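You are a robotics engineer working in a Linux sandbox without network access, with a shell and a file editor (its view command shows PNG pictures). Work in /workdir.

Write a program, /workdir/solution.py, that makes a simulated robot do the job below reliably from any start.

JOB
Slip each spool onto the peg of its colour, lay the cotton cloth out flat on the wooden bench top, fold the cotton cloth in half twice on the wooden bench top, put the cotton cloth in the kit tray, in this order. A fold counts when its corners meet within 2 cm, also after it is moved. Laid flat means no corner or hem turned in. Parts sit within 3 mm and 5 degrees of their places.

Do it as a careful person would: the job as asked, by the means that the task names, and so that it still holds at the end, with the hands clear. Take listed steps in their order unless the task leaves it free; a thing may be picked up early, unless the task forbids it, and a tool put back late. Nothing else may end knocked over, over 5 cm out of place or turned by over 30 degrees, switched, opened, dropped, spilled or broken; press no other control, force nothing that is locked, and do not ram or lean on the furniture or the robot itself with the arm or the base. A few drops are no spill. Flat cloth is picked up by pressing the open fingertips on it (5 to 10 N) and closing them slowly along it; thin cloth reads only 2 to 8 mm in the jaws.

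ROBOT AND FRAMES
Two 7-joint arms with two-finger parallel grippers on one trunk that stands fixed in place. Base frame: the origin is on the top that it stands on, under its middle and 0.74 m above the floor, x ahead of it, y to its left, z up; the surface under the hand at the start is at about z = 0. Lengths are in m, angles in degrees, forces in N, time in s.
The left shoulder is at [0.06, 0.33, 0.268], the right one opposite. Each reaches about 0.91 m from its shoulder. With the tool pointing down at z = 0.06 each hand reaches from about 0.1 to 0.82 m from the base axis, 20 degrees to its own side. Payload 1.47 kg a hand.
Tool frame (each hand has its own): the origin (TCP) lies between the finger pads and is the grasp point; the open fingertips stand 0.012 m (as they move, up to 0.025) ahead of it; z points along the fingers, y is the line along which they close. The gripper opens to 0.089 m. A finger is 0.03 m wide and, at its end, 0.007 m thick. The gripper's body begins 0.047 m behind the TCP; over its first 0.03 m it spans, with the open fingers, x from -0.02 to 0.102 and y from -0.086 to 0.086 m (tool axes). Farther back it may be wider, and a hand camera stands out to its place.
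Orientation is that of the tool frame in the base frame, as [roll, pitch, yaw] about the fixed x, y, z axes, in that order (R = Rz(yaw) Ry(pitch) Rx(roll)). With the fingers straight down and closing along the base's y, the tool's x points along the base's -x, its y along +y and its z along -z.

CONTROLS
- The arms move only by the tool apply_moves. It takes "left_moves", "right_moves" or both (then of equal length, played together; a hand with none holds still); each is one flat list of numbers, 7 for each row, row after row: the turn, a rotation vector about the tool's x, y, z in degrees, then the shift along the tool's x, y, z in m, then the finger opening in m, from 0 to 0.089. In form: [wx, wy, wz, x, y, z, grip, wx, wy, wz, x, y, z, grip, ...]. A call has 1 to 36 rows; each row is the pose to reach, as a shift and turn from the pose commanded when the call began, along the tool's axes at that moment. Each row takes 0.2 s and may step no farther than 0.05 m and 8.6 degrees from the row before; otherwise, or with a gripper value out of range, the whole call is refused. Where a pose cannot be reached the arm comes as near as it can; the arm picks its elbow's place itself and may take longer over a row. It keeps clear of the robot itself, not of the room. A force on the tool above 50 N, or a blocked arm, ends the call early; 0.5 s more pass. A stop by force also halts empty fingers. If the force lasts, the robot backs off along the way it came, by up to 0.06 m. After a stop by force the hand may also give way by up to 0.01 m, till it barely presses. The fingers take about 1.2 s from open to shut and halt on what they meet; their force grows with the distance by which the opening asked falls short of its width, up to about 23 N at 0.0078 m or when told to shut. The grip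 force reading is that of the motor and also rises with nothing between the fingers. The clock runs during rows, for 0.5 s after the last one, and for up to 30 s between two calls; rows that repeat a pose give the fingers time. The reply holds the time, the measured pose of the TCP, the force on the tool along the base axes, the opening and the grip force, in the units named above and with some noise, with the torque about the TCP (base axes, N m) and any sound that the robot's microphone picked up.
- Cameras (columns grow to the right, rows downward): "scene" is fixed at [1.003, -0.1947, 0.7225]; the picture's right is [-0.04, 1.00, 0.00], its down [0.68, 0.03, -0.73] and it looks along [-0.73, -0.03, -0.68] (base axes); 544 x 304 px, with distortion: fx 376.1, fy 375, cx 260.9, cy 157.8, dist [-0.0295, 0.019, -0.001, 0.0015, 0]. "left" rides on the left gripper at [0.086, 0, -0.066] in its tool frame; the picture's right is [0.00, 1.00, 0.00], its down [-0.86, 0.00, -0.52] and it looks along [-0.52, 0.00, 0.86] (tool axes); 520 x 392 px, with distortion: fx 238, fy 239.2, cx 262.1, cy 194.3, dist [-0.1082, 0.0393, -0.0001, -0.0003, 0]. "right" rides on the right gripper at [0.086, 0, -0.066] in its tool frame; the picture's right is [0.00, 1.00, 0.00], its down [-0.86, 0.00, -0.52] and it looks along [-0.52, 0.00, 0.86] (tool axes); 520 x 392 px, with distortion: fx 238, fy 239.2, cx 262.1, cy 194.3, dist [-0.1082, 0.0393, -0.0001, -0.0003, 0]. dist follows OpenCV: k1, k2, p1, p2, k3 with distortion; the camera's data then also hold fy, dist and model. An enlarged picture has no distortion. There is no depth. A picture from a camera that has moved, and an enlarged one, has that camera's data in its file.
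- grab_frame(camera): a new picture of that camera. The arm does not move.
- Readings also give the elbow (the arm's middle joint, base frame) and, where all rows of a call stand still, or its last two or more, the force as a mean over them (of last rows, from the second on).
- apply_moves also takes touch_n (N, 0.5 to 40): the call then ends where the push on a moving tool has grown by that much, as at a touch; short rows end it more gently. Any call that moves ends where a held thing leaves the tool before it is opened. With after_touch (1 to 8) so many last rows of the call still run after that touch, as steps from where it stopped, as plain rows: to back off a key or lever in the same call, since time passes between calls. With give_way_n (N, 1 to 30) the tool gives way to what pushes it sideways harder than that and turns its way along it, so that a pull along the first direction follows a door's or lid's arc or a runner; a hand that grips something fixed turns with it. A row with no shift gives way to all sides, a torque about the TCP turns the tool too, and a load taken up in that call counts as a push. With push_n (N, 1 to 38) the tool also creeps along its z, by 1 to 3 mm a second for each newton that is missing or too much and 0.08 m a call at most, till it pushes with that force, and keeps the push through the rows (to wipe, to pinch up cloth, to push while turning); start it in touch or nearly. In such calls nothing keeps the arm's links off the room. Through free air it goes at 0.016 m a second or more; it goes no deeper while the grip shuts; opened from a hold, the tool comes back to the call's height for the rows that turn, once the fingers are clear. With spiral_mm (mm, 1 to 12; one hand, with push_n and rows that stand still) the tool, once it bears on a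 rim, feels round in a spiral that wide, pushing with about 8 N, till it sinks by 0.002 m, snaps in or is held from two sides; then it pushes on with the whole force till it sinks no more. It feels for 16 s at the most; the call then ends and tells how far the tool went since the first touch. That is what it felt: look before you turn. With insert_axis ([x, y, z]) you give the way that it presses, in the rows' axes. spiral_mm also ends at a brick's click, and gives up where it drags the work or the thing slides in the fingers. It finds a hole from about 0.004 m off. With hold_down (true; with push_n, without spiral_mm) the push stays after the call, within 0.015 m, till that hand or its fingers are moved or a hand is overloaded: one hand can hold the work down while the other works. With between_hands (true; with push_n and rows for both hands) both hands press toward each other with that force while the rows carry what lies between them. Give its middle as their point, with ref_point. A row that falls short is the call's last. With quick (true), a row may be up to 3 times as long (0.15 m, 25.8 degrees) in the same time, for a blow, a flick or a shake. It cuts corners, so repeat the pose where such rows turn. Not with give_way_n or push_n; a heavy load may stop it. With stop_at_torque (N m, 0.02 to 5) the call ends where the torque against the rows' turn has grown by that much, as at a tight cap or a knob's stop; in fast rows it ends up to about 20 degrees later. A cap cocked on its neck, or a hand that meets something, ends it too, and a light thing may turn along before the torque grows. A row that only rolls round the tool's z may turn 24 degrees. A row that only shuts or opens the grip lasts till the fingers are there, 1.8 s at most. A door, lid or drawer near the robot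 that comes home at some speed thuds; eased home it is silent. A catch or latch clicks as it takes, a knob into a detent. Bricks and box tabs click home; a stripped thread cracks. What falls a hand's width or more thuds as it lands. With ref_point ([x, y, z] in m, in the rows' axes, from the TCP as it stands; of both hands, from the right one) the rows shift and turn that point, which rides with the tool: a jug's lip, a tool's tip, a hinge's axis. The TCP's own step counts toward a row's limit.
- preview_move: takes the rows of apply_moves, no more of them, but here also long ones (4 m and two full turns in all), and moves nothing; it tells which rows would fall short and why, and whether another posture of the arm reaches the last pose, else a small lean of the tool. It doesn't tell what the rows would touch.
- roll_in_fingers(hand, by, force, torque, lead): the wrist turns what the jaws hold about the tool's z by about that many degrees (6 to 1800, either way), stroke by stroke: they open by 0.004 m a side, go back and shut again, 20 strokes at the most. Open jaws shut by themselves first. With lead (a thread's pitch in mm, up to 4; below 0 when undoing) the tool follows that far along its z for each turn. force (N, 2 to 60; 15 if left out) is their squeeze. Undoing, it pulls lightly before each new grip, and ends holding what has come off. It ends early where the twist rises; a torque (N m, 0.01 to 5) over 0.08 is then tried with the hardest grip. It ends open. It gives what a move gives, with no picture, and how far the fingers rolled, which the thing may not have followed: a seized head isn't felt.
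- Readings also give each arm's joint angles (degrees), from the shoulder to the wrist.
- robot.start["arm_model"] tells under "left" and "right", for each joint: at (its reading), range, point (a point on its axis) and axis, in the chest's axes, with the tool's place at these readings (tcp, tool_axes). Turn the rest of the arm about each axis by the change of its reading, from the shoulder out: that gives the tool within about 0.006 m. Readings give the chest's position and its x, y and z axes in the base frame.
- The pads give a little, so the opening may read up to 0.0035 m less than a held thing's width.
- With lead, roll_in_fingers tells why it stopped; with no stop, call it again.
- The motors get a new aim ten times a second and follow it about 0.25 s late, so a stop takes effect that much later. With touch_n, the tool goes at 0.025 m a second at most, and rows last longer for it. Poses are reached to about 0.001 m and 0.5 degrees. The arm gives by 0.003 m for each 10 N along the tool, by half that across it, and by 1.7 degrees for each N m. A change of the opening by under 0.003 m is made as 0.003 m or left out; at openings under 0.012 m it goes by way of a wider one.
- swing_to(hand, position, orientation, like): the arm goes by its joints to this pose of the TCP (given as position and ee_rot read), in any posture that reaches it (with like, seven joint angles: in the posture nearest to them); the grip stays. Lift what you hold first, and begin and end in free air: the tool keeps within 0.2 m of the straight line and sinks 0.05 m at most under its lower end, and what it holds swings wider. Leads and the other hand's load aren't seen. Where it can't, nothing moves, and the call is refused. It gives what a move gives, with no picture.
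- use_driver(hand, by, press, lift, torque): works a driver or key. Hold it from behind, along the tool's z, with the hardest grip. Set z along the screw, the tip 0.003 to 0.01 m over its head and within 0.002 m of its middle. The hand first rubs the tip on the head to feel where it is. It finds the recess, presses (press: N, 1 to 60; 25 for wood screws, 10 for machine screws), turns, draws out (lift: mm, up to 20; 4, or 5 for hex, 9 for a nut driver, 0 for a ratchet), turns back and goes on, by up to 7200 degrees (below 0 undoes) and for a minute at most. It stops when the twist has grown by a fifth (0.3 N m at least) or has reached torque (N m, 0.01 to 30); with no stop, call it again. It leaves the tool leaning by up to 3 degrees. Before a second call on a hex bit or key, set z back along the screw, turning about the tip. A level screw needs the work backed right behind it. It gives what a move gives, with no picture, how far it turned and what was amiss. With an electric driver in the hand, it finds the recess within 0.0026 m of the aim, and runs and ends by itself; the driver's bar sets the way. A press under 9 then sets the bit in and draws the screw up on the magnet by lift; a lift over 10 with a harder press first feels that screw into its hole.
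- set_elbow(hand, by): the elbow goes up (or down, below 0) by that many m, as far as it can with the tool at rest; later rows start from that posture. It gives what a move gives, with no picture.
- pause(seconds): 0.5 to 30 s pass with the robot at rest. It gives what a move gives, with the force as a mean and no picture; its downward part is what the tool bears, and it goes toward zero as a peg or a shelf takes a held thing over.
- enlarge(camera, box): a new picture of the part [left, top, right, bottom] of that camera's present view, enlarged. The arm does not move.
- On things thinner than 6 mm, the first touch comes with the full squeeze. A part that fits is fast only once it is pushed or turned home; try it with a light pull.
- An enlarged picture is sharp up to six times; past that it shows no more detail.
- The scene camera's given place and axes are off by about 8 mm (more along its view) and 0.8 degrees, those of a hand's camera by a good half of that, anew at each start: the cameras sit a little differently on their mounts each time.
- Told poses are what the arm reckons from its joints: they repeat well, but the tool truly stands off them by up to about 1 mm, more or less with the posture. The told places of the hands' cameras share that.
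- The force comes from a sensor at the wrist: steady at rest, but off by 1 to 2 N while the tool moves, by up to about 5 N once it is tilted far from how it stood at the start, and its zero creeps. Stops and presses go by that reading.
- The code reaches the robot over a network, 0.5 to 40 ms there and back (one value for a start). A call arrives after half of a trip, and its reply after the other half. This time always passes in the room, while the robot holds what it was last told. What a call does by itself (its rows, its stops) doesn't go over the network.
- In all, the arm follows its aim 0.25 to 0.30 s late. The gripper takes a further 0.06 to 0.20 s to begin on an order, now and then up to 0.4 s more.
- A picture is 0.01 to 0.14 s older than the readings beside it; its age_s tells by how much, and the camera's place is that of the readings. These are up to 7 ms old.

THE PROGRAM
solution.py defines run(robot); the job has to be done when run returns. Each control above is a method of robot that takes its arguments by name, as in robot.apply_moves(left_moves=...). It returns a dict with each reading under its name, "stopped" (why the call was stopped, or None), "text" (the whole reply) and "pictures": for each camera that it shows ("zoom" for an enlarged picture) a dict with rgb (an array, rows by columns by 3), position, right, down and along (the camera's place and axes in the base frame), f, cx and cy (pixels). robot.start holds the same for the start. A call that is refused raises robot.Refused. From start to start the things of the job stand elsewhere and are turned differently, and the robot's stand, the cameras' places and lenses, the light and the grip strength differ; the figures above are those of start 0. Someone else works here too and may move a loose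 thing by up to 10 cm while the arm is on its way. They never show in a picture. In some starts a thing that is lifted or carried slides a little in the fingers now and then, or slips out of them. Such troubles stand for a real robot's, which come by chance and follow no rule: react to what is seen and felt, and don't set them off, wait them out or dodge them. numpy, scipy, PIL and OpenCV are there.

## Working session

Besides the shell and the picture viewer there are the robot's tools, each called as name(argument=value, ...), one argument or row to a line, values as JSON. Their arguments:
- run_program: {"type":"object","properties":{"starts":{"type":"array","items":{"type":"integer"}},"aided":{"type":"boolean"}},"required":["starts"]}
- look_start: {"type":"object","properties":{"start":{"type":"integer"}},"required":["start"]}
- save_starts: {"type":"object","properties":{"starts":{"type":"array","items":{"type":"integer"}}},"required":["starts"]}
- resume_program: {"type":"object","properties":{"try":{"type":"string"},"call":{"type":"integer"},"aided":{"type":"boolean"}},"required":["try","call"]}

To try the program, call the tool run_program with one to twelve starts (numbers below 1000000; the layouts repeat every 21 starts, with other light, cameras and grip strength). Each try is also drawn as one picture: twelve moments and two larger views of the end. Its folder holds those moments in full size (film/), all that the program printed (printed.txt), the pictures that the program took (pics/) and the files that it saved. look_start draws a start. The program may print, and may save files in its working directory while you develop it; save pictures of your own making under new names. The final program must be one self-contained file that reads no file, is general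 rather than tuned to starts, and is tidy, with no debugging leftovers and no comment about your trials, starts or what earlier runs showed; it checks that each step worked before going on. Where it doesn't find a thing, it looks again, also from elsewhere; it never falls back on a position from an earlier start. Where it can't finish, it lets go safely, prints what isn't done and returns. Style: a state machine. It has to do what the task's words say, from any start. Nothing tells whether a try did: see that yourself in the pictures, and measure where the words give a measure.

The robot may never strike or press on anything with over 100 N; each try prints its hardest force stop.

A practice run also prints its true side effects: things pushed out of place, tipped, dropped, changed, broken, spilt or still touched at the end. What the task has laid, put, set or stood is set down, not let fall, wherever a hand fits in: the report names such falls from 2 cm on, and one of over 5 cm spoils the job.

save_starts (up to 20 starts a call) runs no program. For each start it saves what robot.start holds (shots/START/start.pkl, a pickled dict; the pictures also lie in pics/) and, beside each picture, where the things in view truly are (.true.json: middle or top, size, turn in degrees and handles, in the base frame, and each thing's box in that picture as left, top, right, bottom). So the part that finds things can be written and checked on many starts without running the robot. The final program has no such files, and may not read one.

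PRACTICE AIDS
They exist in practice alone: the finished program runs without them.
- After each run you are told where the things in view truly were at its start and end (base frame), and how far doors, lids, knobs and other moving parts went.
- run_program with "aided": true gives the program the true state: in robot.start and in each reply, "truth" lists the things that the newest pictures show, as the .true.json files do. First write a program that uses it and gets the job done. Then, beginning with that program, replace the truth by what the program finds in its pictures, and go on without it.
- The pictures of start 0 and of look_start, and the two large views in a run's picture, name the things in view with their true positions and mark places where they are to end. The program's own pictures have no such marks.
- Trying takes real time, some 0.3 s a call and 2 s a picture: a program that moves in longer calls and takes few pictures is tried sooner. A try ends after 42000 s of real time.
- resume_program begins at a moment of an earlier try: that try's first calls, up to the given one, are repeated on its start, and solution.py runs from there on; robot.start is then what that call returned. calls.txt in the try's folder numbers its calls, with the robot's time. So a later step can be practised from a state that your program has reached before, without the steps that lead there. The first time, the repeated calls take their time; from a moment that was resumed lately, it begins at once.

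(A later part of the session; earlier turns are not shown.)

```bash
cd /workdir; cat src/b_sight.py src/c_kit.py
```

```text
# ---------------------------------------------------------------- pictures

class View:
    """A picture with the place of its camera. Its colours are scaled so that the bench's wood is (1, 1, 1).

    `fix` is the mounting error of the camera: a shift and a rotation vector in the frame of the tool.
    """

    def __init__(self, picture, tool, wood, fix=np.zeros(6)):
        self.picture, self.tool, self.wood = picture, tool, wood
        self.rgb = ((picture['rgb'] + 4.0) / wood).astype(np.float32)
        turn = tool @ Rotation.from_rotvec(fix[3:]).as_matrix() @ tool.T
        self.position = np.array(picture['position']) + tool @ fix[:3]
        self.axes = turn @ np.array([picture['right'], picture['down'], picture['along']], float).T
        self.matrix = np.array([[picture['f'], 0, picture['cx']], [0, picture.get('fy', picture['f']), picture['cy']], [0, 0, 1.0]])
        self.lens = np.array(picture.get('dist', np.zeros(5)), float)

    def placed(self, position, axes):
        other = copy.copy(self)
        other.position, other.axes = position, axes
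        return other

    def refixed(self, fix):
        plain = np.array([self.picture[k] for k in ('right', 'down', 'along')], float).T
        return self.placed(self.picture['position'] + self.tool @ fix[:3],
                           self.tool @ Rotation.from_rotvec(fix[3:]).as_matrix() @ self.tool.T @ plain)

    def project(self, points):
        seen = (np.asarray(points, float) - self.position) @ self.axes
        flat = seen[..., :2] / np.maximum(seen[..., 2:], 1e-3)
        x, y = np.moveaxis(np.clip(flat, -2, 2), -1, 0)
        k1, k2, p1, p2, k3 = self.lens
        r2 = x * x + y * y
        gain = 1 + r2 * (k1 + r2 * (k2 + r2 * k3))
        bent = np.stack([x * gain + 2 * p1 * x * y + p2 * (r2 + 2 * x * x), y * gain + p1 * (r2 + 2 * y * y) + 2 * p2 * x * y], -1)
        return bent * self.matrix.diagonal()[:2] + self.matrix[:2, 2]

    def ground(self, pixels):
        flat = cv2.undistortPoints(np.asarray(pixels, float).reshape(-1, 1, 2), self.matrix, self.lens)[:, 0]
        rays = np.c_[flat, np.ones(len(flat))] @ self.axes.T
        return self.position[:2] - rays[:, :2] * self.position[2] / np.minimum(rays[:, 2:], -1e-3)

    def middle(self):
        return self.ground([self.matrix[0, 2], 0.7 * self.matrix[1, 2]])[0]

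    def sample(self, places, z):
        """The colours at these places (rows by columns by 2) and heights, and which of them are in the picture."""
        pixels = self.project(np.dstack([places, np.broadcast_to(z, places.shape[:2])])).astype(np.float32)
        inside = np.all((pixels > 2) & (pixels < np.array(self.rgb.shape[1::-1]) - 3), axis=-1)
        rgb = cv2.remap(self.rgb, pixels[..., 0], pixels[..., 1], cv2.INTER_CUBIC)
        return np.where(inside[..., None], np.maximum(rgb, 0.02), np.float32(1)), inside


class Chart:
    """A raster over the bench: columns run along `heading`, rows along the direction 90 degrees to its left."""

    def __init__(self, centre, half, step, heading=0.0):
        self.centre, self.step = np.array(centre[:2], float), step
        self.axes = np.array([towards(heading), towards(heading + 90)])
        self.middle = np.round(np.broadcast_to(half, 2) / step)
        columns, rows = np.meshgrid(*(np.arange(2 * m + 1) for m in self.middle))
        self.points = self.place(np.stack([columns, rows], -1))

    def place(self, pixels):
        return self.centre + (np.asarray(pixels) - self.middle) * self.step @ self.axes

    def pixel(self, points):
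        return (np.asarray(points) - self.centre) @ self.axes.T / self.step + self.middle

    def read(self, image, points):
        return ndimage.map_coordinates(image.astype(np.float32), np.moveaxis(self.pixel(points), -1, 0)[::-1], order=1)

    def ring_mean(self, image, inner, outer):
        span = np.arange(-int(outer / self.step), int(outer / self.step) + 1) * self.step
        radius = np.hypot(span, span[:, None])
        ring = (radius >= inner) & (radius <= outer)
        return cv2.filter2D(image.astype(np.float32), -1, ring / ring.sum())

    def peaks(self, score, least, apart):
        best = (score > least) & (score == ndimage.maximum_filter(score, 2 * int(apart / self.step) + 1))
        found = []
        for point in self.points[best][np.argsort(-score[best])]:
            if all(dist(point, other) > apart for other in found):
                found.append(point)
        return found


def blur(image, sigma):
    return cv2.GaussianBlur(image.astype(np.float32), (0, 0), sigma)


def disc(radius):
    return cv2.getStructuringElement(cv2.MORPH_ELLIPSE, (2 * int(radius) + 1,) * 2)


def tint(rgb):
    return np.log(rgb[..., ::2] / rgb[..., 1:2])


def off_tint(rgb, wanted):
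    return np.linalg.norm(tint(rgb) - wanted, axis=-1)


def is_wood(rgb):
    return (off_tint(rgb, (0, 0)) < 0.17) & (rgb[..., 1] > 0.4)


def wood_colour(rgb):
    """The colour of the wood in a raw picture, or None if there is too little of it."""
    red, green, blue = np.moveaxis(blur(rgb, 1.5), -1, 0)
    wood = (red > 1.12 * blue) & (red > 1.02 * green) & (red < 1.5 * green) & (blue > 0.5 * red) & (red > 70) & (red < 250)
    return np.median(rgb[wood], axis=0) + 4.0 if wood.mean() > 0.2 else None


def wood_grain(chart, view):
    """The fine pattern of the wood as seen on the bench's plane, and where there is wood."""
    rgb, inside = view.sample(chart.points, 0.0)
    wood = cv2.erode((inside & is_wood(blur(rgb, 1))).astype(np.uint8), disc(2)).astype(np.float32)
    light = np.log(rgb[..., 1:].mean(-1))
    grain = (blur(light, 0.8) - blur(light * wood, 4) / (blur(wood, 4) + 1e-6)) * wood
    return np.clip(grain, -0.04, 0.04), wood > 0


def match_grain(chart, first, second, reach, size=14):
    """Patches of wood seen in both pictures: their places in each, and how firmly the grain pins them down."""
    (a, in_a), (b, in_b) = first, second
    both = cv2.blur((in_a & in_b).astype(np.float32), (2 * size + 1,) * 2)
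    edge, found = size + reach, []
    for row, column in itertools.product(*(range(edge, length - edge, size) for length in a.shape)):
        if both[row, column] < 0.9:
            continue
        patch = a[row - size:row + size + 1, column - size:column + size + 1]
        score = cv2.matchTemplate(b[row - edge:row + edge + 1, column - edge:column + edge + 1], patch, cv2.TM_CCOEFF_NORMED)
        i, j = np.unravel_index(score.argmax(), score.shape)
        if score[i, j] < 0.55 or not (0 < i < 2 * reach and 0 < j < 2 * reach):
            continue
        s = score[i - 1:i + 2, j - 1:j + 2].astype(float)
        cross = (s[2, 2] + s[0, 0] - s[2, 0] - s[0, 2]) / 4
        peak = -np.array([[s[1, 0] + s[1, 2] - 2 * s[1, 1], cross], [cross, s[0, 1] + s[2, 1] - 2 * s[1, 1]]])
        if np.linalg.eigvalsh(peak)[0] > 0.005:
            shift = np.linalg.solve(peak, [(s[1, 2] - s[1, 0]) / 2, (s[2, 1] - s[0, 1]) / 2]) + [j - reach, i - reach]
            found.append(([*chart.place([column, row]), 0], [*chart.place([column, row] + shift), 0],
                          np.linalg.cholesky(peak / (1.05 - s[1, 1])) / chart.step))
    return found


def calibrate(views, chart, bare):
    """The mounting error that makes the bare wood look the same in all views of a hand camera, or None."""
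    fix = np.zeros(6)
    for reach in (12, 6, 3):
        now = [view.refixed(fix) for view in views]
        grains = [(grain, wood & bare) for grain, wood in (wood_grain(chart, view) for view in now)]
        pairs = []
        for i, j in itertools.combinations(range(len(views)), 2):
            found = match_grain(chart, grains[i], grains[j], reach)
            if found:
                here, there, firm = map(np.array, zip(*found))
                pairs.append((i, j, now[i].project(here), now[j].project(there), firm))
        if not pairs:
            return None

        def misfit(guess):
            seen = [view.refixed(guess) for view in views]
            apart = [np.einsum('ni,nij->nj', seen[i].ground(a) - seen[j].ground(b), firm).ravel() for i, j, a, b, firm in pairs]
            return np.concatenate(apart + [guess / 0.04])

        for scale in (0.2 * reach, 0.05 * reach):
            fix = optimize.least_squares(misfit, fix, loss='cauchy', f_scale=scale, x_scale=0.01, ftol=1e-5).x
    return fix if np.sum(np.abs(misfit(fix)).reshape(-1, 2).max(1) < 0.4) > 60 else None


def bench_edges(views, chart):
    """The front and the right edge of the bench: beyond them, the wood of the floor shifts from view to view."""
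    alike, power = 0.0, 0.0
    for (a, in_a), (b, in_b) in itertools.combinations([wood_grain(chart, view) for view in views], 2):
        alike, power = alike + a * b, power + (a * a + b * b) / 2 * (in_a & in_b)
    vote = np.where(power > 0, blur(alike, 2) / (blur(power, 2) + 1e-9) - 0.4, -0.02)
    front, right = vote.shape[1] - 1, 0
    for _ in range(2):
        front = np.cumsum(vote[right:].sum(0)).argmax()
        right = len(vote) - 1 - np.cumsum(vote[::-1, :front].sum(1)).argmax()
    return chart.place([front, right]) + [-0.011, 0.015]


class Eyes:
    """The two hand cameras and the fixed one."""
    WOOD = np.array([205.0, 171.0, 140.0])

    def __init__(self, rig):
        self.rig = rig
        self.fix = {hand: np.zeros(6) for hand in HANDS}
        self.wood, self.mount = {}, {}

    def _view(self, hand, picture):
        wood = wood_colour(picture['rgb'])
        if wood is not None:
            self.wood[hand] = wood
        return View(picture, self.rig.axes(hand), self.wood.get(hand, self.WOOD), self.fix[hand])

    def scene(self):
        picture = self.rig.call('grab_frame', camera='scene')['pictures']['scene']
        wood = wood_colour(picture['rgb'])
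        return View(picture, np.eye(3), self.WOOD if wood is None else wood)

    def wide(self, hand):
        view = self._view(hand, self.rig.call('grab_frame', camera=hand)['pictures'][hand])
        plain = view.refixed(np.zeros(6))
        self.mount[hand] = plain.placed(view.tool.T @ (plain.position - self.rig.position(hand)), view.tool.T @ plain.axes)
        return view

    def close(self, hand, centre, half, heights=(0.0,)):
        """An enlarged picture of what lies within `half` of this place."""
        mount, tool = self.mount[hand], self.rig.axes(hand)
        camera = mount.placed(self.rig.position(hand) + tool @ mount.position, tool @ mount.axes)
        pixels = camera.project([[*(centre[:2] + half * towards(a)), z] for a in range(0, 360, 30) for z in heights])
        frame = np.array(mount.rgb.shape[1::-1])
        size = frame * np.clip((np.ptp(pixels, axis=0) / frame).max(), 0.17, 1.0)
        corner = np.clip((pixels.min(0) + pixels.max(0) - size) / 2, 0, frame - size)
        if size[0] > 0.85 * frame[0]:
            return self.wide(hand)
        box = [int(v) for v in (*corner, *(corner + size))]
        return self._view(hand, self.rig.call('enlarge', camera=hand, box=box)['pictures']['zoom'])


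# ---------------------------------------------------------------- finding the tray and the spools

COLOURS = {'purple': (0.11, 0.72), 'green': (-0.62, -0.12), 'yellow': (0.01, -0.61), 'red': (0.62, 0.08)}
CREAM = (-0.1, 0.02)
TRAY_FLOOR, SPOOL_TOP = 0.006, 0.048
PEG_PITCH = 0.06


def fit_circle(chart, inner, centre, radius, slack):
    """The middle of a circle of about this radius within which `inner` is high."""
    rays = np.array([towards(a) for a in range(0, 360, 6)])
    for reach in (slack, slack / 2):
        radii = radius + np.linspace(-reach, reach, 41)
        fall = -np.gradient(chart.read(inner, centre + rays[:, None] * radii[:, None]), axis=1)
        edge, terms = radii[fall.argmax(1)], np.c_[rays, np.ones(len(rays))]
        weight = sharp = np.clip(fall.max(1), 1e-6, np.median(fall.max(1)) + 1e-6)
        for _ in range(8):
            fit = np.linalg.lstsq(terms * weight[:, None], edge * weight, rcond=None)[0]
            weight = sharp / np.hypot(1, (terms @ fit - edge) / 0.0003)
        centre, radius = centre + fit[:2], fit[2]
    return centre


def find_spools(view, centre, half, z=SPOOL_TOP):
    """Upright spools with their top at this height: an even cream ring round a dark hole."""
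    chart = Chart(centre, half, float(np.clip(half / 200, 0.0004, 0.0012)))
    rgb, inside = view.sample(chart.points, z)
    light = np.log(blur(rgb, 0.7).min(-1))
    ring = chart.ring_mean(light, 0.0075, 0.0135)
    rough = np.sqrt(np.maximum(chart.ring_mean(light ** 2, 0.0075, 0.0135) - ring ** 2, 0))
    cream = (off_tint(chart.ring_mean(rgb, 0.0075, 0.0135), CREAM) < 0.15) & (chart.ring_mean(inside, 0, 0.0135) > 0.99)
    score = np.minimum(ring - chart.ring_mean(light, 0, 0.004), 0.9) - 3 * rough
    return [fit_circle(chart, -blur(np.exp(light), 1), point, 0.005, 0.0025) for point in chart.peaks(score * cream, 0.15, 0.02)]


def find_discs(view, centre, half):
    """The coloured discs at the feet of empty pegs, as (place, colour)."""
    chart = Chart(centre, half, float(np.clip(half / 150, 0.0005, 0.0015)))
    rgb = blur(view.sample(chart.points, TRAY_FLOOR + 0.001)[0], 1)
    found = []
    for colour, wanted in COLOURS.items():
        match = off_tint(rgb, wanted) < 0.3
        score = chart.ring_mean(match, 0, 0.018) - chart.ring_mean(match, 0.024, 0.03)
        for point in chart.peaks(score, 0.72, 0.03):
            found.append((fit_circle(chart, tint(rgb) @ unit(wanted), point, 0.021, 0.004), colour))
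    return found


def twine_colour(view, spot):
    """The colour on the side of an upright spool that faces the camera, or None."""
    facing = bearing(view.position[:2] - spot)
    around = np.array([[spot + 0.014 * towards(facing + a) for a in range(-50, 51, 5)]] * 12)
    rgb = view.sample(around, np.linspace(TRAY_FLOOR + 0.006, SPOOL_TOP - 0.01, 12)[:, None])[0]
    shares = {colour: np.mean(off_tint(rgb, wanted) < 0.33) for colour, wanted in COLOURS.items()}
    colour = max(shares, key=shares.get)
    return colour if shares[colour] > 0.3 else None


def find_toppled(view, centre, half, colour, peg):
    """The middle of a spool of this colour that lies on its side away from its peg, and the likelier heading of its axis."""
    chart = Chart(centre, half, half / 200)
    twine = off_tint(blur(view.sample(chart.points, TRAY_FLOOR + 0.02)[0], 1), COLOURS[colour]) < 0.33
    twine &= np.linalg.norm(chart.points - peg, axis=-1) > 0.03
    twine = cv2.morphologyEx(twine.astype(np.uint8), cv2.MORPH_OPEN, disc(0.004 / chart.step))
    for contour in sorted(cv2.findContours(twine, cv2.RETR_EXTERNAL, cv2.CHAIN_APPROX_NONE)[0], key=cv2.contourArea, reverse=True):
        if 0.0005 < cv2.contourArea(contour) * chart.step ** 2 < 0.002:
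            box = chart.place(cv2.boxPoints(cv2.minAreaRect(contour)))
            return box.mean(0), bearing(max(np.diff(box, axis=0), key=np.linalg.norm))
    raise Trouble(f'the {colour} spool is not in view')


class Tray:
    """The kit tray, placed by its row of pegs. `across` points from the pegs to the large compartment."""

    def __init__(self, pegs, colours, across):
        self.pegs, self.colours = dict(zip(colours, pegs)), colours
        self.along = unit(pegs[-1] - pegs[0])
        self.across = perp(self.along) * np.sign(perp(self.along) @ across)
        self.row = np.mean(pegs, axis=0)
        self.centre = self.row + 0.1275 * self.across
        self.bay = self.row + 0.159 * self.across
        self.filled, self.loose = [], []

    def distance(self, points):
        """How far these points are outside the tray."""
        local = np.abs((np.asarray(points) - self.centre) @ np.array([self.along, self.across]).T)
        return np.linalg.norm(np.maximum(local - [0.131, 0.161], 0), axis=-1)

    def holds(self, points):
        """Whether all of these points are in the large compartment."""
        return np.abs((points - self.bay) @ np.array([self.along, self.across]).T).max() < 0.13

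    def rim_balls(self):
        """The rim, as rows of place and radius."""
        corners = self.centre + np.array([[1, 1], [-1, 1], [-1, -1], [1, -1]]) * [0.128, 0.158] @ [self.along, self.across]
        rim = np.vstack([np.linspace(a, b, 30, endpoint=False) for a, b in zip(corners, np.roll(corners, 1, axis=0))])
        return [[*point, 0.014, 0.008] for point in rim]

    def spool_balls(self):
        return [[*peg, 0.036, 0.02] for peg in self.pegs.values()]


def find_tray(view, centre, half, before=None):
    """The tray with its filled pegs and loose spools, or None. `before` tells the colours of pegs that are covered."""
    spools = find_spools(view, centre, half)
    marks = [(point, colour) for point, colour in find_discs(view, centre, half) if all(dist(point, s) > 0.012 for s in spools)]
    marks += [(point, None) for point in spools if before]
    best, most = None, 2.5
    for ((a, _), (b, _)), (i, j) in itertools.product(itertools.permutations(marks, 2), itertools.combinations(range(4), 2)):
        if abs(dist(a, b) - (j - i) * PEG_PITCH) > 0.01:
            continue
        slots = a + np.outer(np.arange(4) - i, (b - a) / (j - i))
        hits = {k: mark for k, slot in enumerate(slots) for mark in marks if dist(mark[0], slot) < 0.007}
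        colours = before.colours if before else [colour for _, colour in hits.values()]
        if len(set(colours)) < 4 or any(colour not in (None, colours[k]) for k, (_, colour) in hits.items()):
            continue
        step, first = np.polyfit(list(hits), [point for point, _ in hits.values()], 1)
        pegs = first + np.outer(np.arange(4) - 1.5, unit(step) * PEG_PITCH) + 1.5 * step
        loose = [s for s in spools if np.linalg.norm(pegs - s, axis=1).min() > 0.007]
        if before:
            side = perp(step) * np.sign(perp(before.along) @ before.across)
            worth = len(hits) - dist(pegs, list(before.pegs.values()))
        else:
            side, worth = sum((s - first for s in loose), np.zeros(2)), len(hits) * bool(loose)
        if worth > most:
            best, most = Tray(pegs, colours, side), worth
            best.filled, best.loose = [colours[k] for k, (_, colour) in hits.items() if colour is None], loose
    return best
```

```bash
cd /workdir; cat src/d_outline.py src/e_bench.py
```

```text
# ---------------------------------------------------------------- finding the cloth

BLUE = (-0.35, 0.62)
SIZE = 0.355

Corner = collections.namedtuple('Corner', 'place index inward onward clean')
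Corner.__doc__ = """A point of the outline, with the directions of the outline before and after it, both leading away from it."""


def fit_line(points):
    """A point and a direction; strays count little."""
    line = cv2.fitLine((points * 1000).astype(np.float32), cv2.DIST_FAIR, 1.0, 0.01, 0.01).ravel().astype(float)
    return line[2:] / 1000, line[:2] * np.sign(line[:2] @ (points[-1] - points[0]) + 1e-12)


def crossing(first, second):
    (a, u), (b, v) = first, second
    return a + u * ((b - a) @ perp(v)) / (u @ perp(v))


def cloth_mask(chart, view):
    """Where blue cloth and its white stripes are, and where the picture shows nothing of the bench.

    Glaring wood looks white too, so glare counts as cloth only where other cloth lies around it.
    """
    rgb, inside = view.sample(chart.points, 0.003)
    rgb = blur(rgb, 0.6)
    red, blue = np.moveaxis(tint(rgb), -1, 0)
    dyed = cv2.morphologyEx(((blue - red > 0.68) & (red < -0.15) & (blue > 0.35)).astype(np.uint8), cv2.MORPH_OPEN, disc(1))
    black = cv2.morphologyEx(((rgb[..., 2] < 0.45) & (dyed == 0)).astype(np.uint8), cv2.MORPH_OPEN, disc(0.004 / chart.step))
    near = cv2.dilate(dyed, disc(0.014 / chart.step)) > 0
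    mask = near & (blue - red > 0.3) & (red < -0.08) & (blue > 0.1) & (black == 0)
    sure = cv2.morphologyEx((mask & (rgb[..., 0] * view.wood[0] < 246)).astype(np.uint8), cv2.MORPH_OPEN, disc(1))
    mask &= cv2.morphologyEx(sure, cv2.MORPH_CLOSE, disc(0.018 / chart.step)) > 0
    return rgb, cv2.morphologyEx(mask.astype(np.uint8), cv2.MORPH_OPEN, disc(1)), ~inside | (black > 0)


class Cloth:
    """The cloth as seen from above: its outline (anticlockwise, a point each millimetre) and the run of its stripes."""

    def __init__(self, view, centre, half):
        self.view, self.chart = view, Chart(centre, half, max(0.001, half / 350))
        rgb, mask, hidden = cloth_mask(self.chart, view)
        contours = cv2.findContours(mask, cv2.RETR_EXTERNAL, cv2.CHAIN_APPROX_NONE)[0]
        contour = max(contours, key=cv2.contourArea, default=np.zeros((1, 1, 2), np.int32))
        self.area = cv2.contourArea(contour) * self.chart.step ** 2
        if self.area < 0.001:
            raise Trouble('the cloth is not in view')
        self.mask = cv2.drawContours(np.zeros_like(mask), [contour], -1, 1, -1)
        self.centre = self.chart.points[self.mask > 0].mean(0)
        line = ndimage.gaussian_filter1d(self.chart.place(contour[::-1, 0]), 1.2, axis=0, mode='wrap')
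        run = np.r_[0, np.cumsum(np.linalg.norm(np.diff(line, axis=0), axis=1))]
        self.outline = np.array([np.interp(np.arange(0, run[-1], 0.001), run, axis) for axis in line.T]).T
        hidden = cv2.dilate(np.pad(hidden[1:-1, 1:-1], 1, constant_values=True).astype(np.uint8), disc(4))
        self.cut = self.chart.read(hidden, self.outline) > 0
        self.white = blur(np.log(rgb[..., 0] / rgb[..., 2]), 0.8)
        down, right = np.gradient(self.white)
        core = cv2.erode(self.mask, disc(0.0055 / self.chart.step))
        self.flow = np.array([down ** 2 - right ** 2, -2 * down * right, down ** 2 + right ** 2]) * core

    def along(self, first, last):
        return self.outline[np.arange(first, last, np.sign(last - first)) % len(self.outline)]

    def inner(self, inset):
        """The points of the cloth that are this far within its outline."""
        return self.chart.points[cv2.erode(self.mask, disc(inset / self.chart.step)) > 0]

    def stripes(self, centre, radius):
        """The direction of the stripes near this place, and how well they agree on it (0 to 1)."""
        near = cv2.circle(np.zeros_like(self.mask), np.round(self.chart.pixel(centre)).astype(int), int(radius / self.chart.step), 1, -1)
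        flow = self.flow[:, near > 0].sum(1)
        return towards(bearing(flow) / 2), np.hypot(*flow[:2]) / (flow[2] + 1e-9)

    def corners(self):
        """The points where the outline turns. A clean one is square, with straight edges and stripes along one of them."""
        before, after = (np.roll(self.outline, k, axis=0) - self.outline for k in (20, -20))
        angle = np.degrees(np.arctan2(after[:, 0] * before[:, 1] - after[:, 1] * before[:, 0], np.sum(after * before, axis=1))) % 360
        found = []
        for i in np.flatnonzero((angle < 140) & (angle == ndimage.minimum_filter1d(angle, 31, mode='wrap'))):
            if self.cut[np.arange(i - 25, i + 25) % len(self.cut)].any():
                continue
            arms = [self.along(i + 5 * way, i + 42 * way) for way in (-1, 1)]
            lines = [fit_line(arm) for arm in arms]
            (_, inward), (_, onward) = lines
            crooked = max(np.std((arm - point) @ perp(way)) for arm, (point, way) in zip(arms, lines))
            run, even = self.stripes(self.outline[i] + 0.022 * (inward + onward), 0.02)
            askew = min(abs(run @ inward), abs(run @ onward))
            clean = even * np.exp(-(inward @ onward / 0.35) ** 2 - (crooked / 0.002) ** 2 - (askew / 0.35) ** 2)
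            place = crossing(*lines) if clean > 0.4 else self.outline[i]
            found.append(Corner(place, i, inward, onward, float(clean)))
        return found

    def hems(self):
        """Pairs of corners that may end one hem, as (worth, first, second). Stripes meet a hem squarely or run along it."""
        count = len(self.outline)
        tangent = np.roll(self.outline, -5, axis=0) - np.roll(self.outline, 5, axis=0)
        doubled = 2 * np.arctan2(tangent[:, 1], tangent[:, 0])
        flow = [self.chart.read(blur(part, 0.005 / self.chart.step), self.outline) for part in self.flow]
        square = -(flow[0] * np.cos(doubled) + flow[1] * np.sin(doubled)) / (flow[2] + 1e-9)
        found, whole = [], SIZE * 1000
        for a, b in itertools.permutations(self.corners(), 2):
            arc = np.arange(a.index, a.index + (b.index - a.index) % count) % count
            if dist(a.place, b.place) > 0.11:
                across = np.sum(square[arc]) / whole
                length = 0.6 * np.exp(-((len(arc) - whole) / 30) ** 2) - 0.6 * max(len(arc) - 380, 0) / 100
                found.append((a.clean + b.clean + max(1.3 * across, -across) + length, a, b))
        return found

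    def frame(self):
        """The four straight edges nearest to the outline: their crossings (anticlockwise), and how far the outline falls short of each."""
        box = cv2.boxPoints(cv2.minAreaRect((self.outline * 1000).astype(np.float32))) / 1000
        nearest = sorted(np.linalg.norm(self.outline - corner, axis=1).argmin() for corner in box)
        lines = []
        for first, last in zip(nearest, nearest[1:] + [nearest[0] + len(self.outline)]):
            if last - first < 40:
                return None
            lines.append(fit_line(self.along(first + 10, last - 10)))
        if any(abs(lines[k - 1][1] @ lines[k][1]) > 0.5 for k in range(4)):
            return None
        corners = np.array([crossing(lines[k - 1], lines[k]) for k in range(4)])
        return corners, np.array([np.linalg.norm(self.outline - corner, axis=1).min() for corner in corners])

    def flawed_hems(self):
        """The hems of a nearly flat cloth, as (worth, first, second): the more of their corners is missing, the more they are worth."""
        places, gaps = self.frame() or ([], [])
        corners = []
        for k, (place, gap) in enumerate(zip(places, gaps)):
            inward, onward = unit(places[k - 1] - place), unit(places[k - 3] - place)
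            corners.append(Corner(place + 0.6 * gap * unit(inward + onward), k, inward, onward, 1.0))
        return [(60 * (gaps[k - 1] + gaps[k]), corners[k - 1], corners[k]) for k in range(len(corners))]

    def rectangle(self, short, long, fault, droop=0.0):
        """The corners (anticlockwise), if the outline keeps within `fault` of a rectangle whose sides lie in these ranges.

        An end that droops may make the sides look shorter.
        """
        frame = self.frame()
        if frame is None or self.cut.any():
            return None
        corners, gaps = frame
        sides = np.roll(corners, 1, axis=0) - corners
        lengths = np.sort(np.linalg.norm(sides, axis=1))
        fits = short[0] - droop <= lengths[0] and lengths[1] <= short[1] and long[0] - droop <= lengths[2] and lengths[3] <= long[1]
        astray = np.min([np.abs((self.outline - corner) @ perp(unit(side))) for corner, side in zip(corners, sides)], axis=0)
        return corners if fits and max(gaps.max(), astray.max()) <= fault else None


def hanging_depth(view, left, right):
    """How far down the cloth hangs between these two fingertips."""
    places, step = np.linspace(left[:2], right[:2], 100), 0.003
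    heights = np.arange(left[2], 0.0, -step)
    red, green, blue = np.moveaxis(blur(view.sample(np.broadcast_to(places, (len(heights), *places.shape)), heights[:, None])[0] * view.wood, 1), -1, 0)
    dyed = cv2.morphologyEx(((blue > 1.12 * red) & (blue > 1.06 * green)).astype(np.uint8), cv2.MORPH_CLOSE, disc(7))
    return step * np.median(dyed.sum(0))


# ---------------------------------------------------------------- the workplace

class Workplace:
    """The bench, the tray and the cloth as last seen, and the ways to look at them."""
    SURVEY = [(0.45, 0.4, 0.28, -70, 0), (0.45, 0.28, 0.4, 0, 12), (0.48, 0.18, 0.28, 70, 0), (0.5, 0.16, 0.17, 40, 0)]

    def __init__(self, rig):
        self.rig, self.eyes = rig, Eyes(rig)
        self.tray = self.cloth_at = None

    def tour(self, poses, aside=0.0):
        """Pictures from both hands at each of these mirrored poses."""
        views = {hand: [] for hand in HANDS}
        for x, y, z, turn, lean in poses:
            if self.rig.reach({h: dict(p=[x + aside, (y + aside) * SIDE[h], z], yaw=180 + turn * SIDE[h], lean=(lean, 0), grip=OPEN, ease=True)
                               for h in HANDS}):
                for hand in HANDS:
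                    views[hand].append(self.eyes.wide(hand))
        return views

    def survey(self, aside):
        """Finds the tray, the cloth and the edges of the bench, and how the hand cameras sit on their mounts."""
        views = self.tour(self.SURVEY, aside)
        self.tray = self._any_tray(views['left'] + views['right'])
        for hand in HANDS:
            chart = Chart([0.42, 0.3 * SIDE[hand]], [0.3, 0.55], 0.002)
            fix = calibrate(views[hand], chart, self.tray.distance(chart.points) > 0.03)
            if fix is None:
                raise Trouble(f'the {hand} camera sees too little bare wood')
            self.eyes.fix[hand] = fix
            views[hand] = [view.refixed(fix) for view in views[hand]]
        self.rig.front, self.rig.right_edge = bench_edges(views['right'], Chart([0.5, -0.5], [0.25, 0.5], 0.002))
        self.cloth_at = self._any_cloth(views['right'] + views['left'])

    def _any_tray(self, views):
        """The tray from these views, or else from a better look at where they show its coloured discs."""
        def better():
            discs = [point for view in views for point, _ in find_discs(view, view.middle(), 0.35)]
            for turn in (0, 35, -35) if discs else ():
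                yield self.look(np.median(discs, axis=0), 0.3, turn=turn)

        for view in itertools.chain(sorted(views, key=lambda view: -view.position[2])[:4], better()):
            tray = find_tray(view, view.middle(), 0.35, self.tray)
            if tray:
                return tray
        raise Trouble('the tray is not in view')

    def _any_cloth(self, views):
        seen = []
        for view in views:
            with contextlib.suppress(Trouble):
                seen.append(Cloth(view, view.middle(), 0.5))
        if not seen:
            raise Trouble('the cloth is not in view')
        return max(seen, key=lambda cloth: cloth.area).centre

    def feel_front(self):
        """Finds the front edge of the bench exactly, by touching it lightly with shut fingers."""
        rig = self.rig
        above = dict(tip=[rig.front + 0.04, -0.3, 0.06], yaw=180, lean=(6, 0), grip=0.0)
        down = {'right': at_height(above, -0.015, step=0.006)}
        if not self.alone('right', above, down):
            raise Trouble('the front edge is out of reach')
        rig.go(down, touch_n=4)
        touched = rig.move({'right': dict(by=[-0.05, 0, 0], step=0.004)}, touch_n=3)
        x, _, z = rig.position('right')
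        rig.go({'right': [dict(by=[0.02, 0, 0]), dict(z=0.1)]})
        felt = x - z * np.tan(np.radians(6)) - 0.0185
        if not touched or abs(felt - rig.front) > 0.012:
            rig.front = (rig.front + felt) / 2
            raise Trouble('the front edge is not where it was seen')
        rig.front = felt

    def room(self, points):
        """How far these points are from the tray, the robot's feet and the right edge of the bench."""
        posts = [np.linalg.norm(points - post, axis=-1) - 0.075 for post in [arm.base for arm in self.rig.arm.values()] + [(0, 0)]]
        return np.min([points[..., 1] - self.rig.right_edge, self.tray.distance(points), *posts], axis=0)

    def lanes(self, depth, half, wanted=-0.06):
        """Values of y at which the bench is free for `half` to each side and for `depth` from its front edge, the best first."""
        lane = Chart([self.rig.front - depth / 2, 0], [depth / 2, half], 0.01).points
        rooms = {y: self.room(lane + [0, y]).min() for y in np.arange(-0.6, 0.1, 0.015)}
        free = [y for y, room in rooms.items() if room > 0.004]
        if not free:
            raise Trouble('there is no room for the cloth on the bench')
        return sorted(free, key=lambda y: abs(y - wanted) + 2 * max(0.035 - rooms[y], 0))

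    def strain(self, hand, point, near, far):
        """How far this point is outside the ring in which the hand works easily."""
        radius = dist(point, self.rig.arm[hand].base)
        return max(near - radius, 0) + max(radius - far, 0)

    def parked(self, hand, azimuth=5):
        heading = SIDE[hand] * azimuth
        return dict(p=[*(self.rig.arm[hand].base + 0.42 * towards(heading)), 0.27], yaw=heading + 180, grip=OPEN)

    def alone(self, hand, way, *stages):
        """Takes one hand to this waypoint and parks the other clear of it and of the stages after it. Returns whether it did."""
        return any(self.rig.reach({hand: way, OTHER[hand]: self.parked(OTHER[hand], azimuth)}, *stages) for azimuth in (5, 30, 55))

    def look(self, centre, half, heading=None, turn=0, hand=None, grip=OPEN):
        """A picture from above of what lies within `half` of this place, square to `heading` if that is given."""
        hands = [hand] if hand else HANDS if centre[1] > 0.05 else HANDS[::-1]
        height = np.clip(half / 0.46, 0.25, 0.53)
        for hand, shift in itertools.product(hands, (0, 0.04, -0.04, 0.08, -0.08, 0.12, -0.12, 0.16, -0.16, 0.2, -0.2, 0.25, -0.25)):
            yaw = self.rig.arm[hand].azimuth(centre) + 180 + turn
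            if heading is not None:
                yaw += (heading - yaw + 45) % 90 - 45
            lean = (np.degrees(np.arctan2(shift, height)) - 17) * towards(yaw)
            tcp = [*(centre - shift * towards(yaw)), height] - tool_axes(yaw, *lean) @ self.eyes.mount[hand].position
            if self.alone(hand, dict(p=tcp, yaw=yaw, lean=lean, grip=grip)):
                return self.eyes.close(hand, centre, half)
        raise Trouble('no place to look from')

    def see_tray(self, hand=None, grip=OPEN, wide=False):
        for half, turn in ((0.3 if wide else 0.2, 0), (0.3, 35), (0.3, -35)):
            view = self.look(self.tray.centre, half, turn=turn, hand=hand, grip=grip)
            tray = find_tray(view, self.tray.centre, half + 0.05, self.tray)
            if tray:
                self.tray = tray
                return view
        raise Trouble('the tray is not in view')

    def mind_tray(self):
        """Keeps the hands clear of the tray and its spools, wherever the parked left hand now sees them."""
        view = self.eyes.wide('left')
        self.tray = find_tray(view, self.tray.centre, 0.3, self.tray) or self.tray
        self.rig.things = np.vstack([Rig.POLE, self.tray.rim_balls(), self.tray.spool_balls()])

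    def see_cloth(self, half=0.25, heading=None):
        """The cloth from above; where a part of it is out of sight, from elsewhere too."""
        seen = []
        for turn in (0, 0, 40, -40):
            try:
                seen.append(Cloth(self.look(self.cloth_at, half, heading, turn), self.cloth_at, half + 0.1))
            except Trouble:
                self.cloth_at, heading = self._any_cloth(sum(self.tour(self.SURVEY[:3]).values(), [])), None
                continue
            self.cloth_at, half, heading = seen[-1].centre, min(half + 0.06, 0.3), None
            if not seen[-1].cut.any():
                return seen[-1]
        if not seen:
            raise Trouble('the cloth is not in view')
        return max(seen, key=lambda cloth: cloth.area)
```

```bash
cd /workdir; cat src/f_spools.py src/i_job.py
```

```text
# ---------------------------------------------------------------- putting spools on pegs

class Spools:
    """Heights here are those of the middle of the finger pads."""
    LOOK, CARRY, OVER_PEG, HOLD = 0.135, 0.104, 0.09, 0.04
    SEATED = 0.06
    JAWS = 0.056
    TILTS = range(0, 33, 4)
    TIP_UP = 76

    def __init__(self, rig, place):
        self.rig, self.place, self.eyes = rig, place, place.eyes
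        self.hand = min(HANDS, key=lambda h: dist(rig.arm[h].base, place.tray.centre))

    def way(self, spot, z, tilt, **more):
        """The pads over this spot, with the fingers tilted towards the arm's base."""
        azimuth = self.rig.arm[self.hand].azimuth(spot)
        lean = -tilt * towards(azimuth)
        return dict(p=[*spot, z] - 0.012 * tool_axes(azimuth + 180, *lean)[:, 2], yaw=azimuth + 180, lean=lean, **more)

    def height(self):
        return self.rig.position(self.hand)[2] + 0.012 * self.rig.axes(self.hand)[2, 2]

    def tilt_for(self, *spots):
        """The least tilt with which the hand can go down at each of these spots in turn."""
        for tilt in self.TILTS:
            if self.rig.can({self.hand: [self.way(spot, z, tilt) for spot in spots for z in (self.CARRY, self.HOLD, self.CARRY + 0.01)]}):
                return tilt
        raise Trouble('a spool or its peg is out of reach')

    def holds(self):
        return self.rig.grip[self.hand] < 0.01 and 0.026 < self.rig.width(self.hand) < 0.04

    def mount(self, spot):
        """Takes the spool that stands at about this spot to the peg of its colour."""
        rig, hand = self.rig, self.hand
        if not any(self.place.alone(hand, self.way(spot, self.LOOK, tilt, grip=self.JAWS)) for tilt in self.TILTS):
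            raise Trouble('a spool is out of reach')
        view = self.eyes.close(hand, spot, 0.035, (TRAY_FLOOR, SPOOL_TOP))
        spot = min(find_spools(view, spot, 0.035), key=lambda seen: dist(seen, spot), default=None)
        colour = None if spot is None else twine_colour(view, spot)
        if colour is None:
            raise Trouble('the spool is not where it was')
        tilt = self.tilt_for(spot, self.place.tray.pegs[colour])
        rig.go({hand: [self.way(spot, self.CARRY, tilt), self.way(spot, 0.068, tilt, step=0.02)]})
        rig.go({hand: self.way(spot, self.HOLD, tilt, step=0.005)}, touch_n=7)
        rig.move({hand: dict(grip=0.0)})
        try:
            self.deliver(colour, tilt)
        except Trouble:
            self.put_down(tilt)
            raise
        rig.move({hand: dict(grip=0.045)})
        rig.go({hand: dict(z=self.CARRY + 0.012)})

    def deliver(self, colour, tilt):
        rig, hand = self.rig, self.hand
        for _ in range(3):
            if not self.holds():
                raise Trouble('no spool in the fingers')
            peg = self.place.tray.pegs[colour]
            rig.go({hand: [dict(z=max(rig.position(hand)[2], self.CARRY + 0.012)), self.way(peg, self.CARRY, tilt)]})
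            view = self.eyes.close(hand, peg, 0.04, (TRAY_FLOOR,))
            found = [seen for seen, own in find_discs(view, peg, 0.05) if own == colour]
            if not found:
                self.place.see_tray(hand, grip=0.0)
            elif self.slip_on(found[0], tilt):
                return
        raise Trouble('the spool does not go onto its peg')

    def slip_on(self, peg, tilt):
        rig, hand = self.rig, self.hand
        rig.go({hand: [self.way(peg, self.CARRY - 0.004, tilt), dict(rows=2)]})
        for force in (3, 9):
            if self.height() > self.SEATED:
                rig.move({hand: dict(z=0.05, step=0.004)}, touch_n=force)
        if self.height() > self.SEATED and self.holds():
            rig.move({hand: dict(rows=4)}, push_n=8, spiral_mm=5, insert_axis=(-rig.axes(hand)[2]).tolist())
        if self.HOLD + 0.004 < self.height() < 0.079:
            rig.move({hand: dict(z=0.05, step=0.004)}, touch_n=6)
        return self.holds() and self.height() < self.SEATED

    def put_down(self, tilt):
        """Stands a spool that is still in the fingers on a free part of the tray's floor."""
        rig, hand, tray = self.rig, self.hand, self.place.tray
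        if self.holds():
            spots = [tray.bay + 0.07 * (i * tray.along + j * tray.across) for i, j in itertools.product((-1, 0, 1), repeat=2)]
            spots.sort(key=lambda spot: -min([dist(spot, other) for other in tray.loose], default=0))
            for spot in spots:
                ways = [dict(z=max(rig.position(hand)[2], self.CARRY + 0.012)), self.way(spot, self.CARRY, tilt)]
                if rig.can({hand: ways}, {hand: dict(z=0.045)}):
                    rig.move({hand: ways})
                    break
            rig.move({hand: dict(z=0.045, step=0.005)}, touch_n=3)
        rig.move({hand: dict(grip=self.JAWS)})

    def stand_up(self, view, colour):
        """Takes a toppled spool round its twine, tips it upright by leaning the hand the other way, and stands it in the tray."""
        tray = self.place.tray
        spot, _ = find_toppled(view, tray.centre, 0.3, colour, tray.pegs[colour])
        spot, axis = find_toppled(self.place.look(spot, 0.06), spot, 0.06, colour, tray.pegs[colour])
        with self.rig.minding(tray.spool_balls()):
            lean = self.take_toppled(spot, axis) or self.take_toppled(spot, axis + 90)
            if not lean:
                raise Trouble('the fingers did not get hold of the toppled spool')
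            try:
                self.stand(self.TIP_UP - lean)
            except Trouble:
                self.put_down(0)
                raise

    def take_toppled(self, spot, axis):
        """Grips across this axis with the fingers leaning along it. Returns that lean if they hold the spool."""
        rig, hand = self.rig, self.hand
        for lean, yaw in itertools.product((28, 20, 14), (axis, axis + 180)):
            way = dict(tip=[*(spot + 0.005 * towards(yaw)), 0.011], yaw=yaw, lean=lean * towards(yaw), grip=self.JAWS, step=0.005)
            if self.place.alone(hand, at_height(way, 0.06), {hand: way}):
                rig.move({hand: way}, touch_n=4)
                rig.move({hand: dict(grip=0.0)})
                held = self.holds()
                rig.go({hand: [dict(grip=0.0 if held else self.JAWS), dict(z=0.1, step=0.02)]})
                return lean if held else None
        raise Trouble('the toppled spool is out of reach')

    def stand(self, lean):
        rig, hand, bay = self.rig, self.hand, self.place.tray.bay
        for turn in (180, 135, -135, 90, -90, 45, -45, 25, -25):
            yaw = rig.arm[hand].azimuth(bay) + turn
            way = dict(tip=[*(bay - 0.04 * towards(yaw)), 0.01], yaw=yaw, lean=-lean * towards(yaw), step=0.004)
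            off = {hand: [dict(grip=self.JAWS), dict(by=[*(0.03 * towards(yaw)), 0.045], step=0.015), dict(z=0.14)]}
            if self.place.alone(hand, at_height(way, 0.09), {hand: way}, off):
                rig.go({hand: at_height(way, 0.042, step=0.015)})
                rig.move({hand: way}, touch_n=3)
                rig.move({hand: dict(grip=self.JAWS)})
                return rig.go(off)
        raise Trouble('there is no way to stand the spool up')


# ---------------------------------------------------------------- the state machine

class Job:
    """Each state is a method that returns the name of the next state; a step with the cloth returns nothing and is followed by 'inspect'."""
    LIMITS = dict(survey=3, mount_spools=12, feel_edge=3, inspect=90, spread=20, haul=20, fold_once=6, bring_out=14, fold_twice=6,
                  turn_round=5, stow=5, finish=2)
    SHAPES = [((0.342, 0.38), (0.342, 0.38), 0.009), ((0.165, 0.186), (0.34, 0.372), 0.014), ((0.16, 0.19), (0.16, 0.192), 0.016)]
    STOWED = (0.145, 0.195), (0.16, 0.197), 0.02
    PATIENCE = 8

    def __init__(self, robot):
        self.rig = Rig(robot)
        self.place = Workplace(self.rig)
        self.fingers = Fingers(self.rig, self.place)
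        self.spreading, self.brink = (part(self.rig, self.place, self.fingers) for part in (Spreading, Brink))
        self.folding, self.stowing = (part(self.rig, self.place, self.fingers, self.brink) for part in (Folding, Stowing))
        self.visits = collections.Counter()
        self.cloth = self.corners = self.ends = None
        self.folds, self.failures, self.steps = 0, 0, []
        self.done = dict.fromkeys(('spools on their pegs', 'cloth folded twice', 'cloth in the tray'), False)

    def survey(self):
        self.place.survey(aside=0.03 * (self.visits['survey'] - 1))
        return 'mount_spools'

    def mount_spools(self):
        view = self.place.see_tray(wide=self.visits['mount_spools'] > 3)
        tray, spools = self.place.tray, Spools(self.rig, self.place)
        empty = [colour for colour in tray.colours if colour not in tray.filled]
        self.done['spools on their pegs'] = not empty
        if not empty:
            return 'feel_edge'
        if not tray.loose:
            spools.stand_up(view, empty[0])
        while tray.loose:
            spools.mount(tray.loose.pop(0))
        return 'mount_spools'

    def feel_edge(self):
        self.place.feel_front()
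        return 'inspect'

    def inspect(self):
        """Looks at the cloth, checks the step before and picks the next one."""
        self.cloth = self.place.see_cloth((0.25, 0.24, 0.17)[self.folds], 0 if self.spreading.laid else None)
        self.place.mind_tray()
        overhangs = self.cloth.outline[:, 0].max() > self.rig.front - 0.003
        self.done['cloth in the tray'] = self.place.tray.holds(self.cloth.outline)
        shape = self.STOWED if self.folds == 2 and self.done['cloth in the tray'] else self.SHAPES[self.folds]
        self.corners = self.cloth.rectangle(*shape, droop=0.02 * (overhangs and self.folds > 0))
        if self.corners is None or self.failures >= 3:
            if self.folds:
                self.spreading.expect_layers()
            self.folds, self.corners = 0, None
        self.done['cloth folded twice'] = self.folds == 2
        if self.folds == 0:
            if overhangs and self.failures < 2 and self.steps[-2:] != ['haul'] * 2 and max(self.spreading.hauls(self.cloth).values()) > -0.03:
                return 'haul'
            return 'spread' if self.corners is None else 'fold_once'
        self.ends = self.brink.ends(self.corners, SIZE / self.folds)
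        if self.folds == 2 and self.done['cloth in the tray']:
            return 'finish'
        if self.steps[-1] == 'fold_twice':
            return 'turn_round'
        if not self.brink.ready(self.ends[1]):
            return 'bring_out'
        return 'fold_twice' if self.folds == 1 else 'stow'

    def spread(self):
        self.spreading.spread(self.cloth, skip=self.failures % 3)

    def haul(self):
        self.spreading.haul(self.cloth)

    def fold_once(self):
        self.folding.first(self.corners)
        self.folds = 1

    def bring_out(self):
        self.brink.bring(*self.ends)

    def fold_twice(self):
        self.folding.second(*self.ends)
        self.folds = 2

    def turn_round(self):
        self.stowing.turn_round(*self.ends)

    def stow(self):
        self.stowing.stow(self.ends[1])

    def finish(self):
        self.rig.reach({hand: self.place.parked(hand) for hand in HANDS})
        return 'end'

    def recover(self, state):
        """Lets go of what is held, and returns the state to go on with."""
        early = state in ('survey', 'mount_spools', 'feel_edge')
        with contextlib.suppress(Trouble):
            if early:
                self.rig.rise(HANDS, 0.13)
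            else:
                self.failures += 1
                self.fingers.let_go(self.spreading.home())
        return state if early or state == 'finish' else 'inspect'

    def run(self):
        state = 'survey'
        while self.visits[state] < self.LIMITS.get(state, 0) and self.failures < self.PATIENCE:
            self.visits[state] += 1
            try:
                following = getattr(self, state)()
                if following is None:
                    self.steps.append(state)
                    self.failures = 0
                state = following or 'inspect'
            except Trouble as trouble:
                print(f'{state}: {trouble}')
                state = self.recover(state)
        missing = [part for part, done in self.done.items() if not done]
        print('Not done: ' + ', '.join(missing) if missing else 'The job is done.')


def run(robot):
    Job(robot).run()
```

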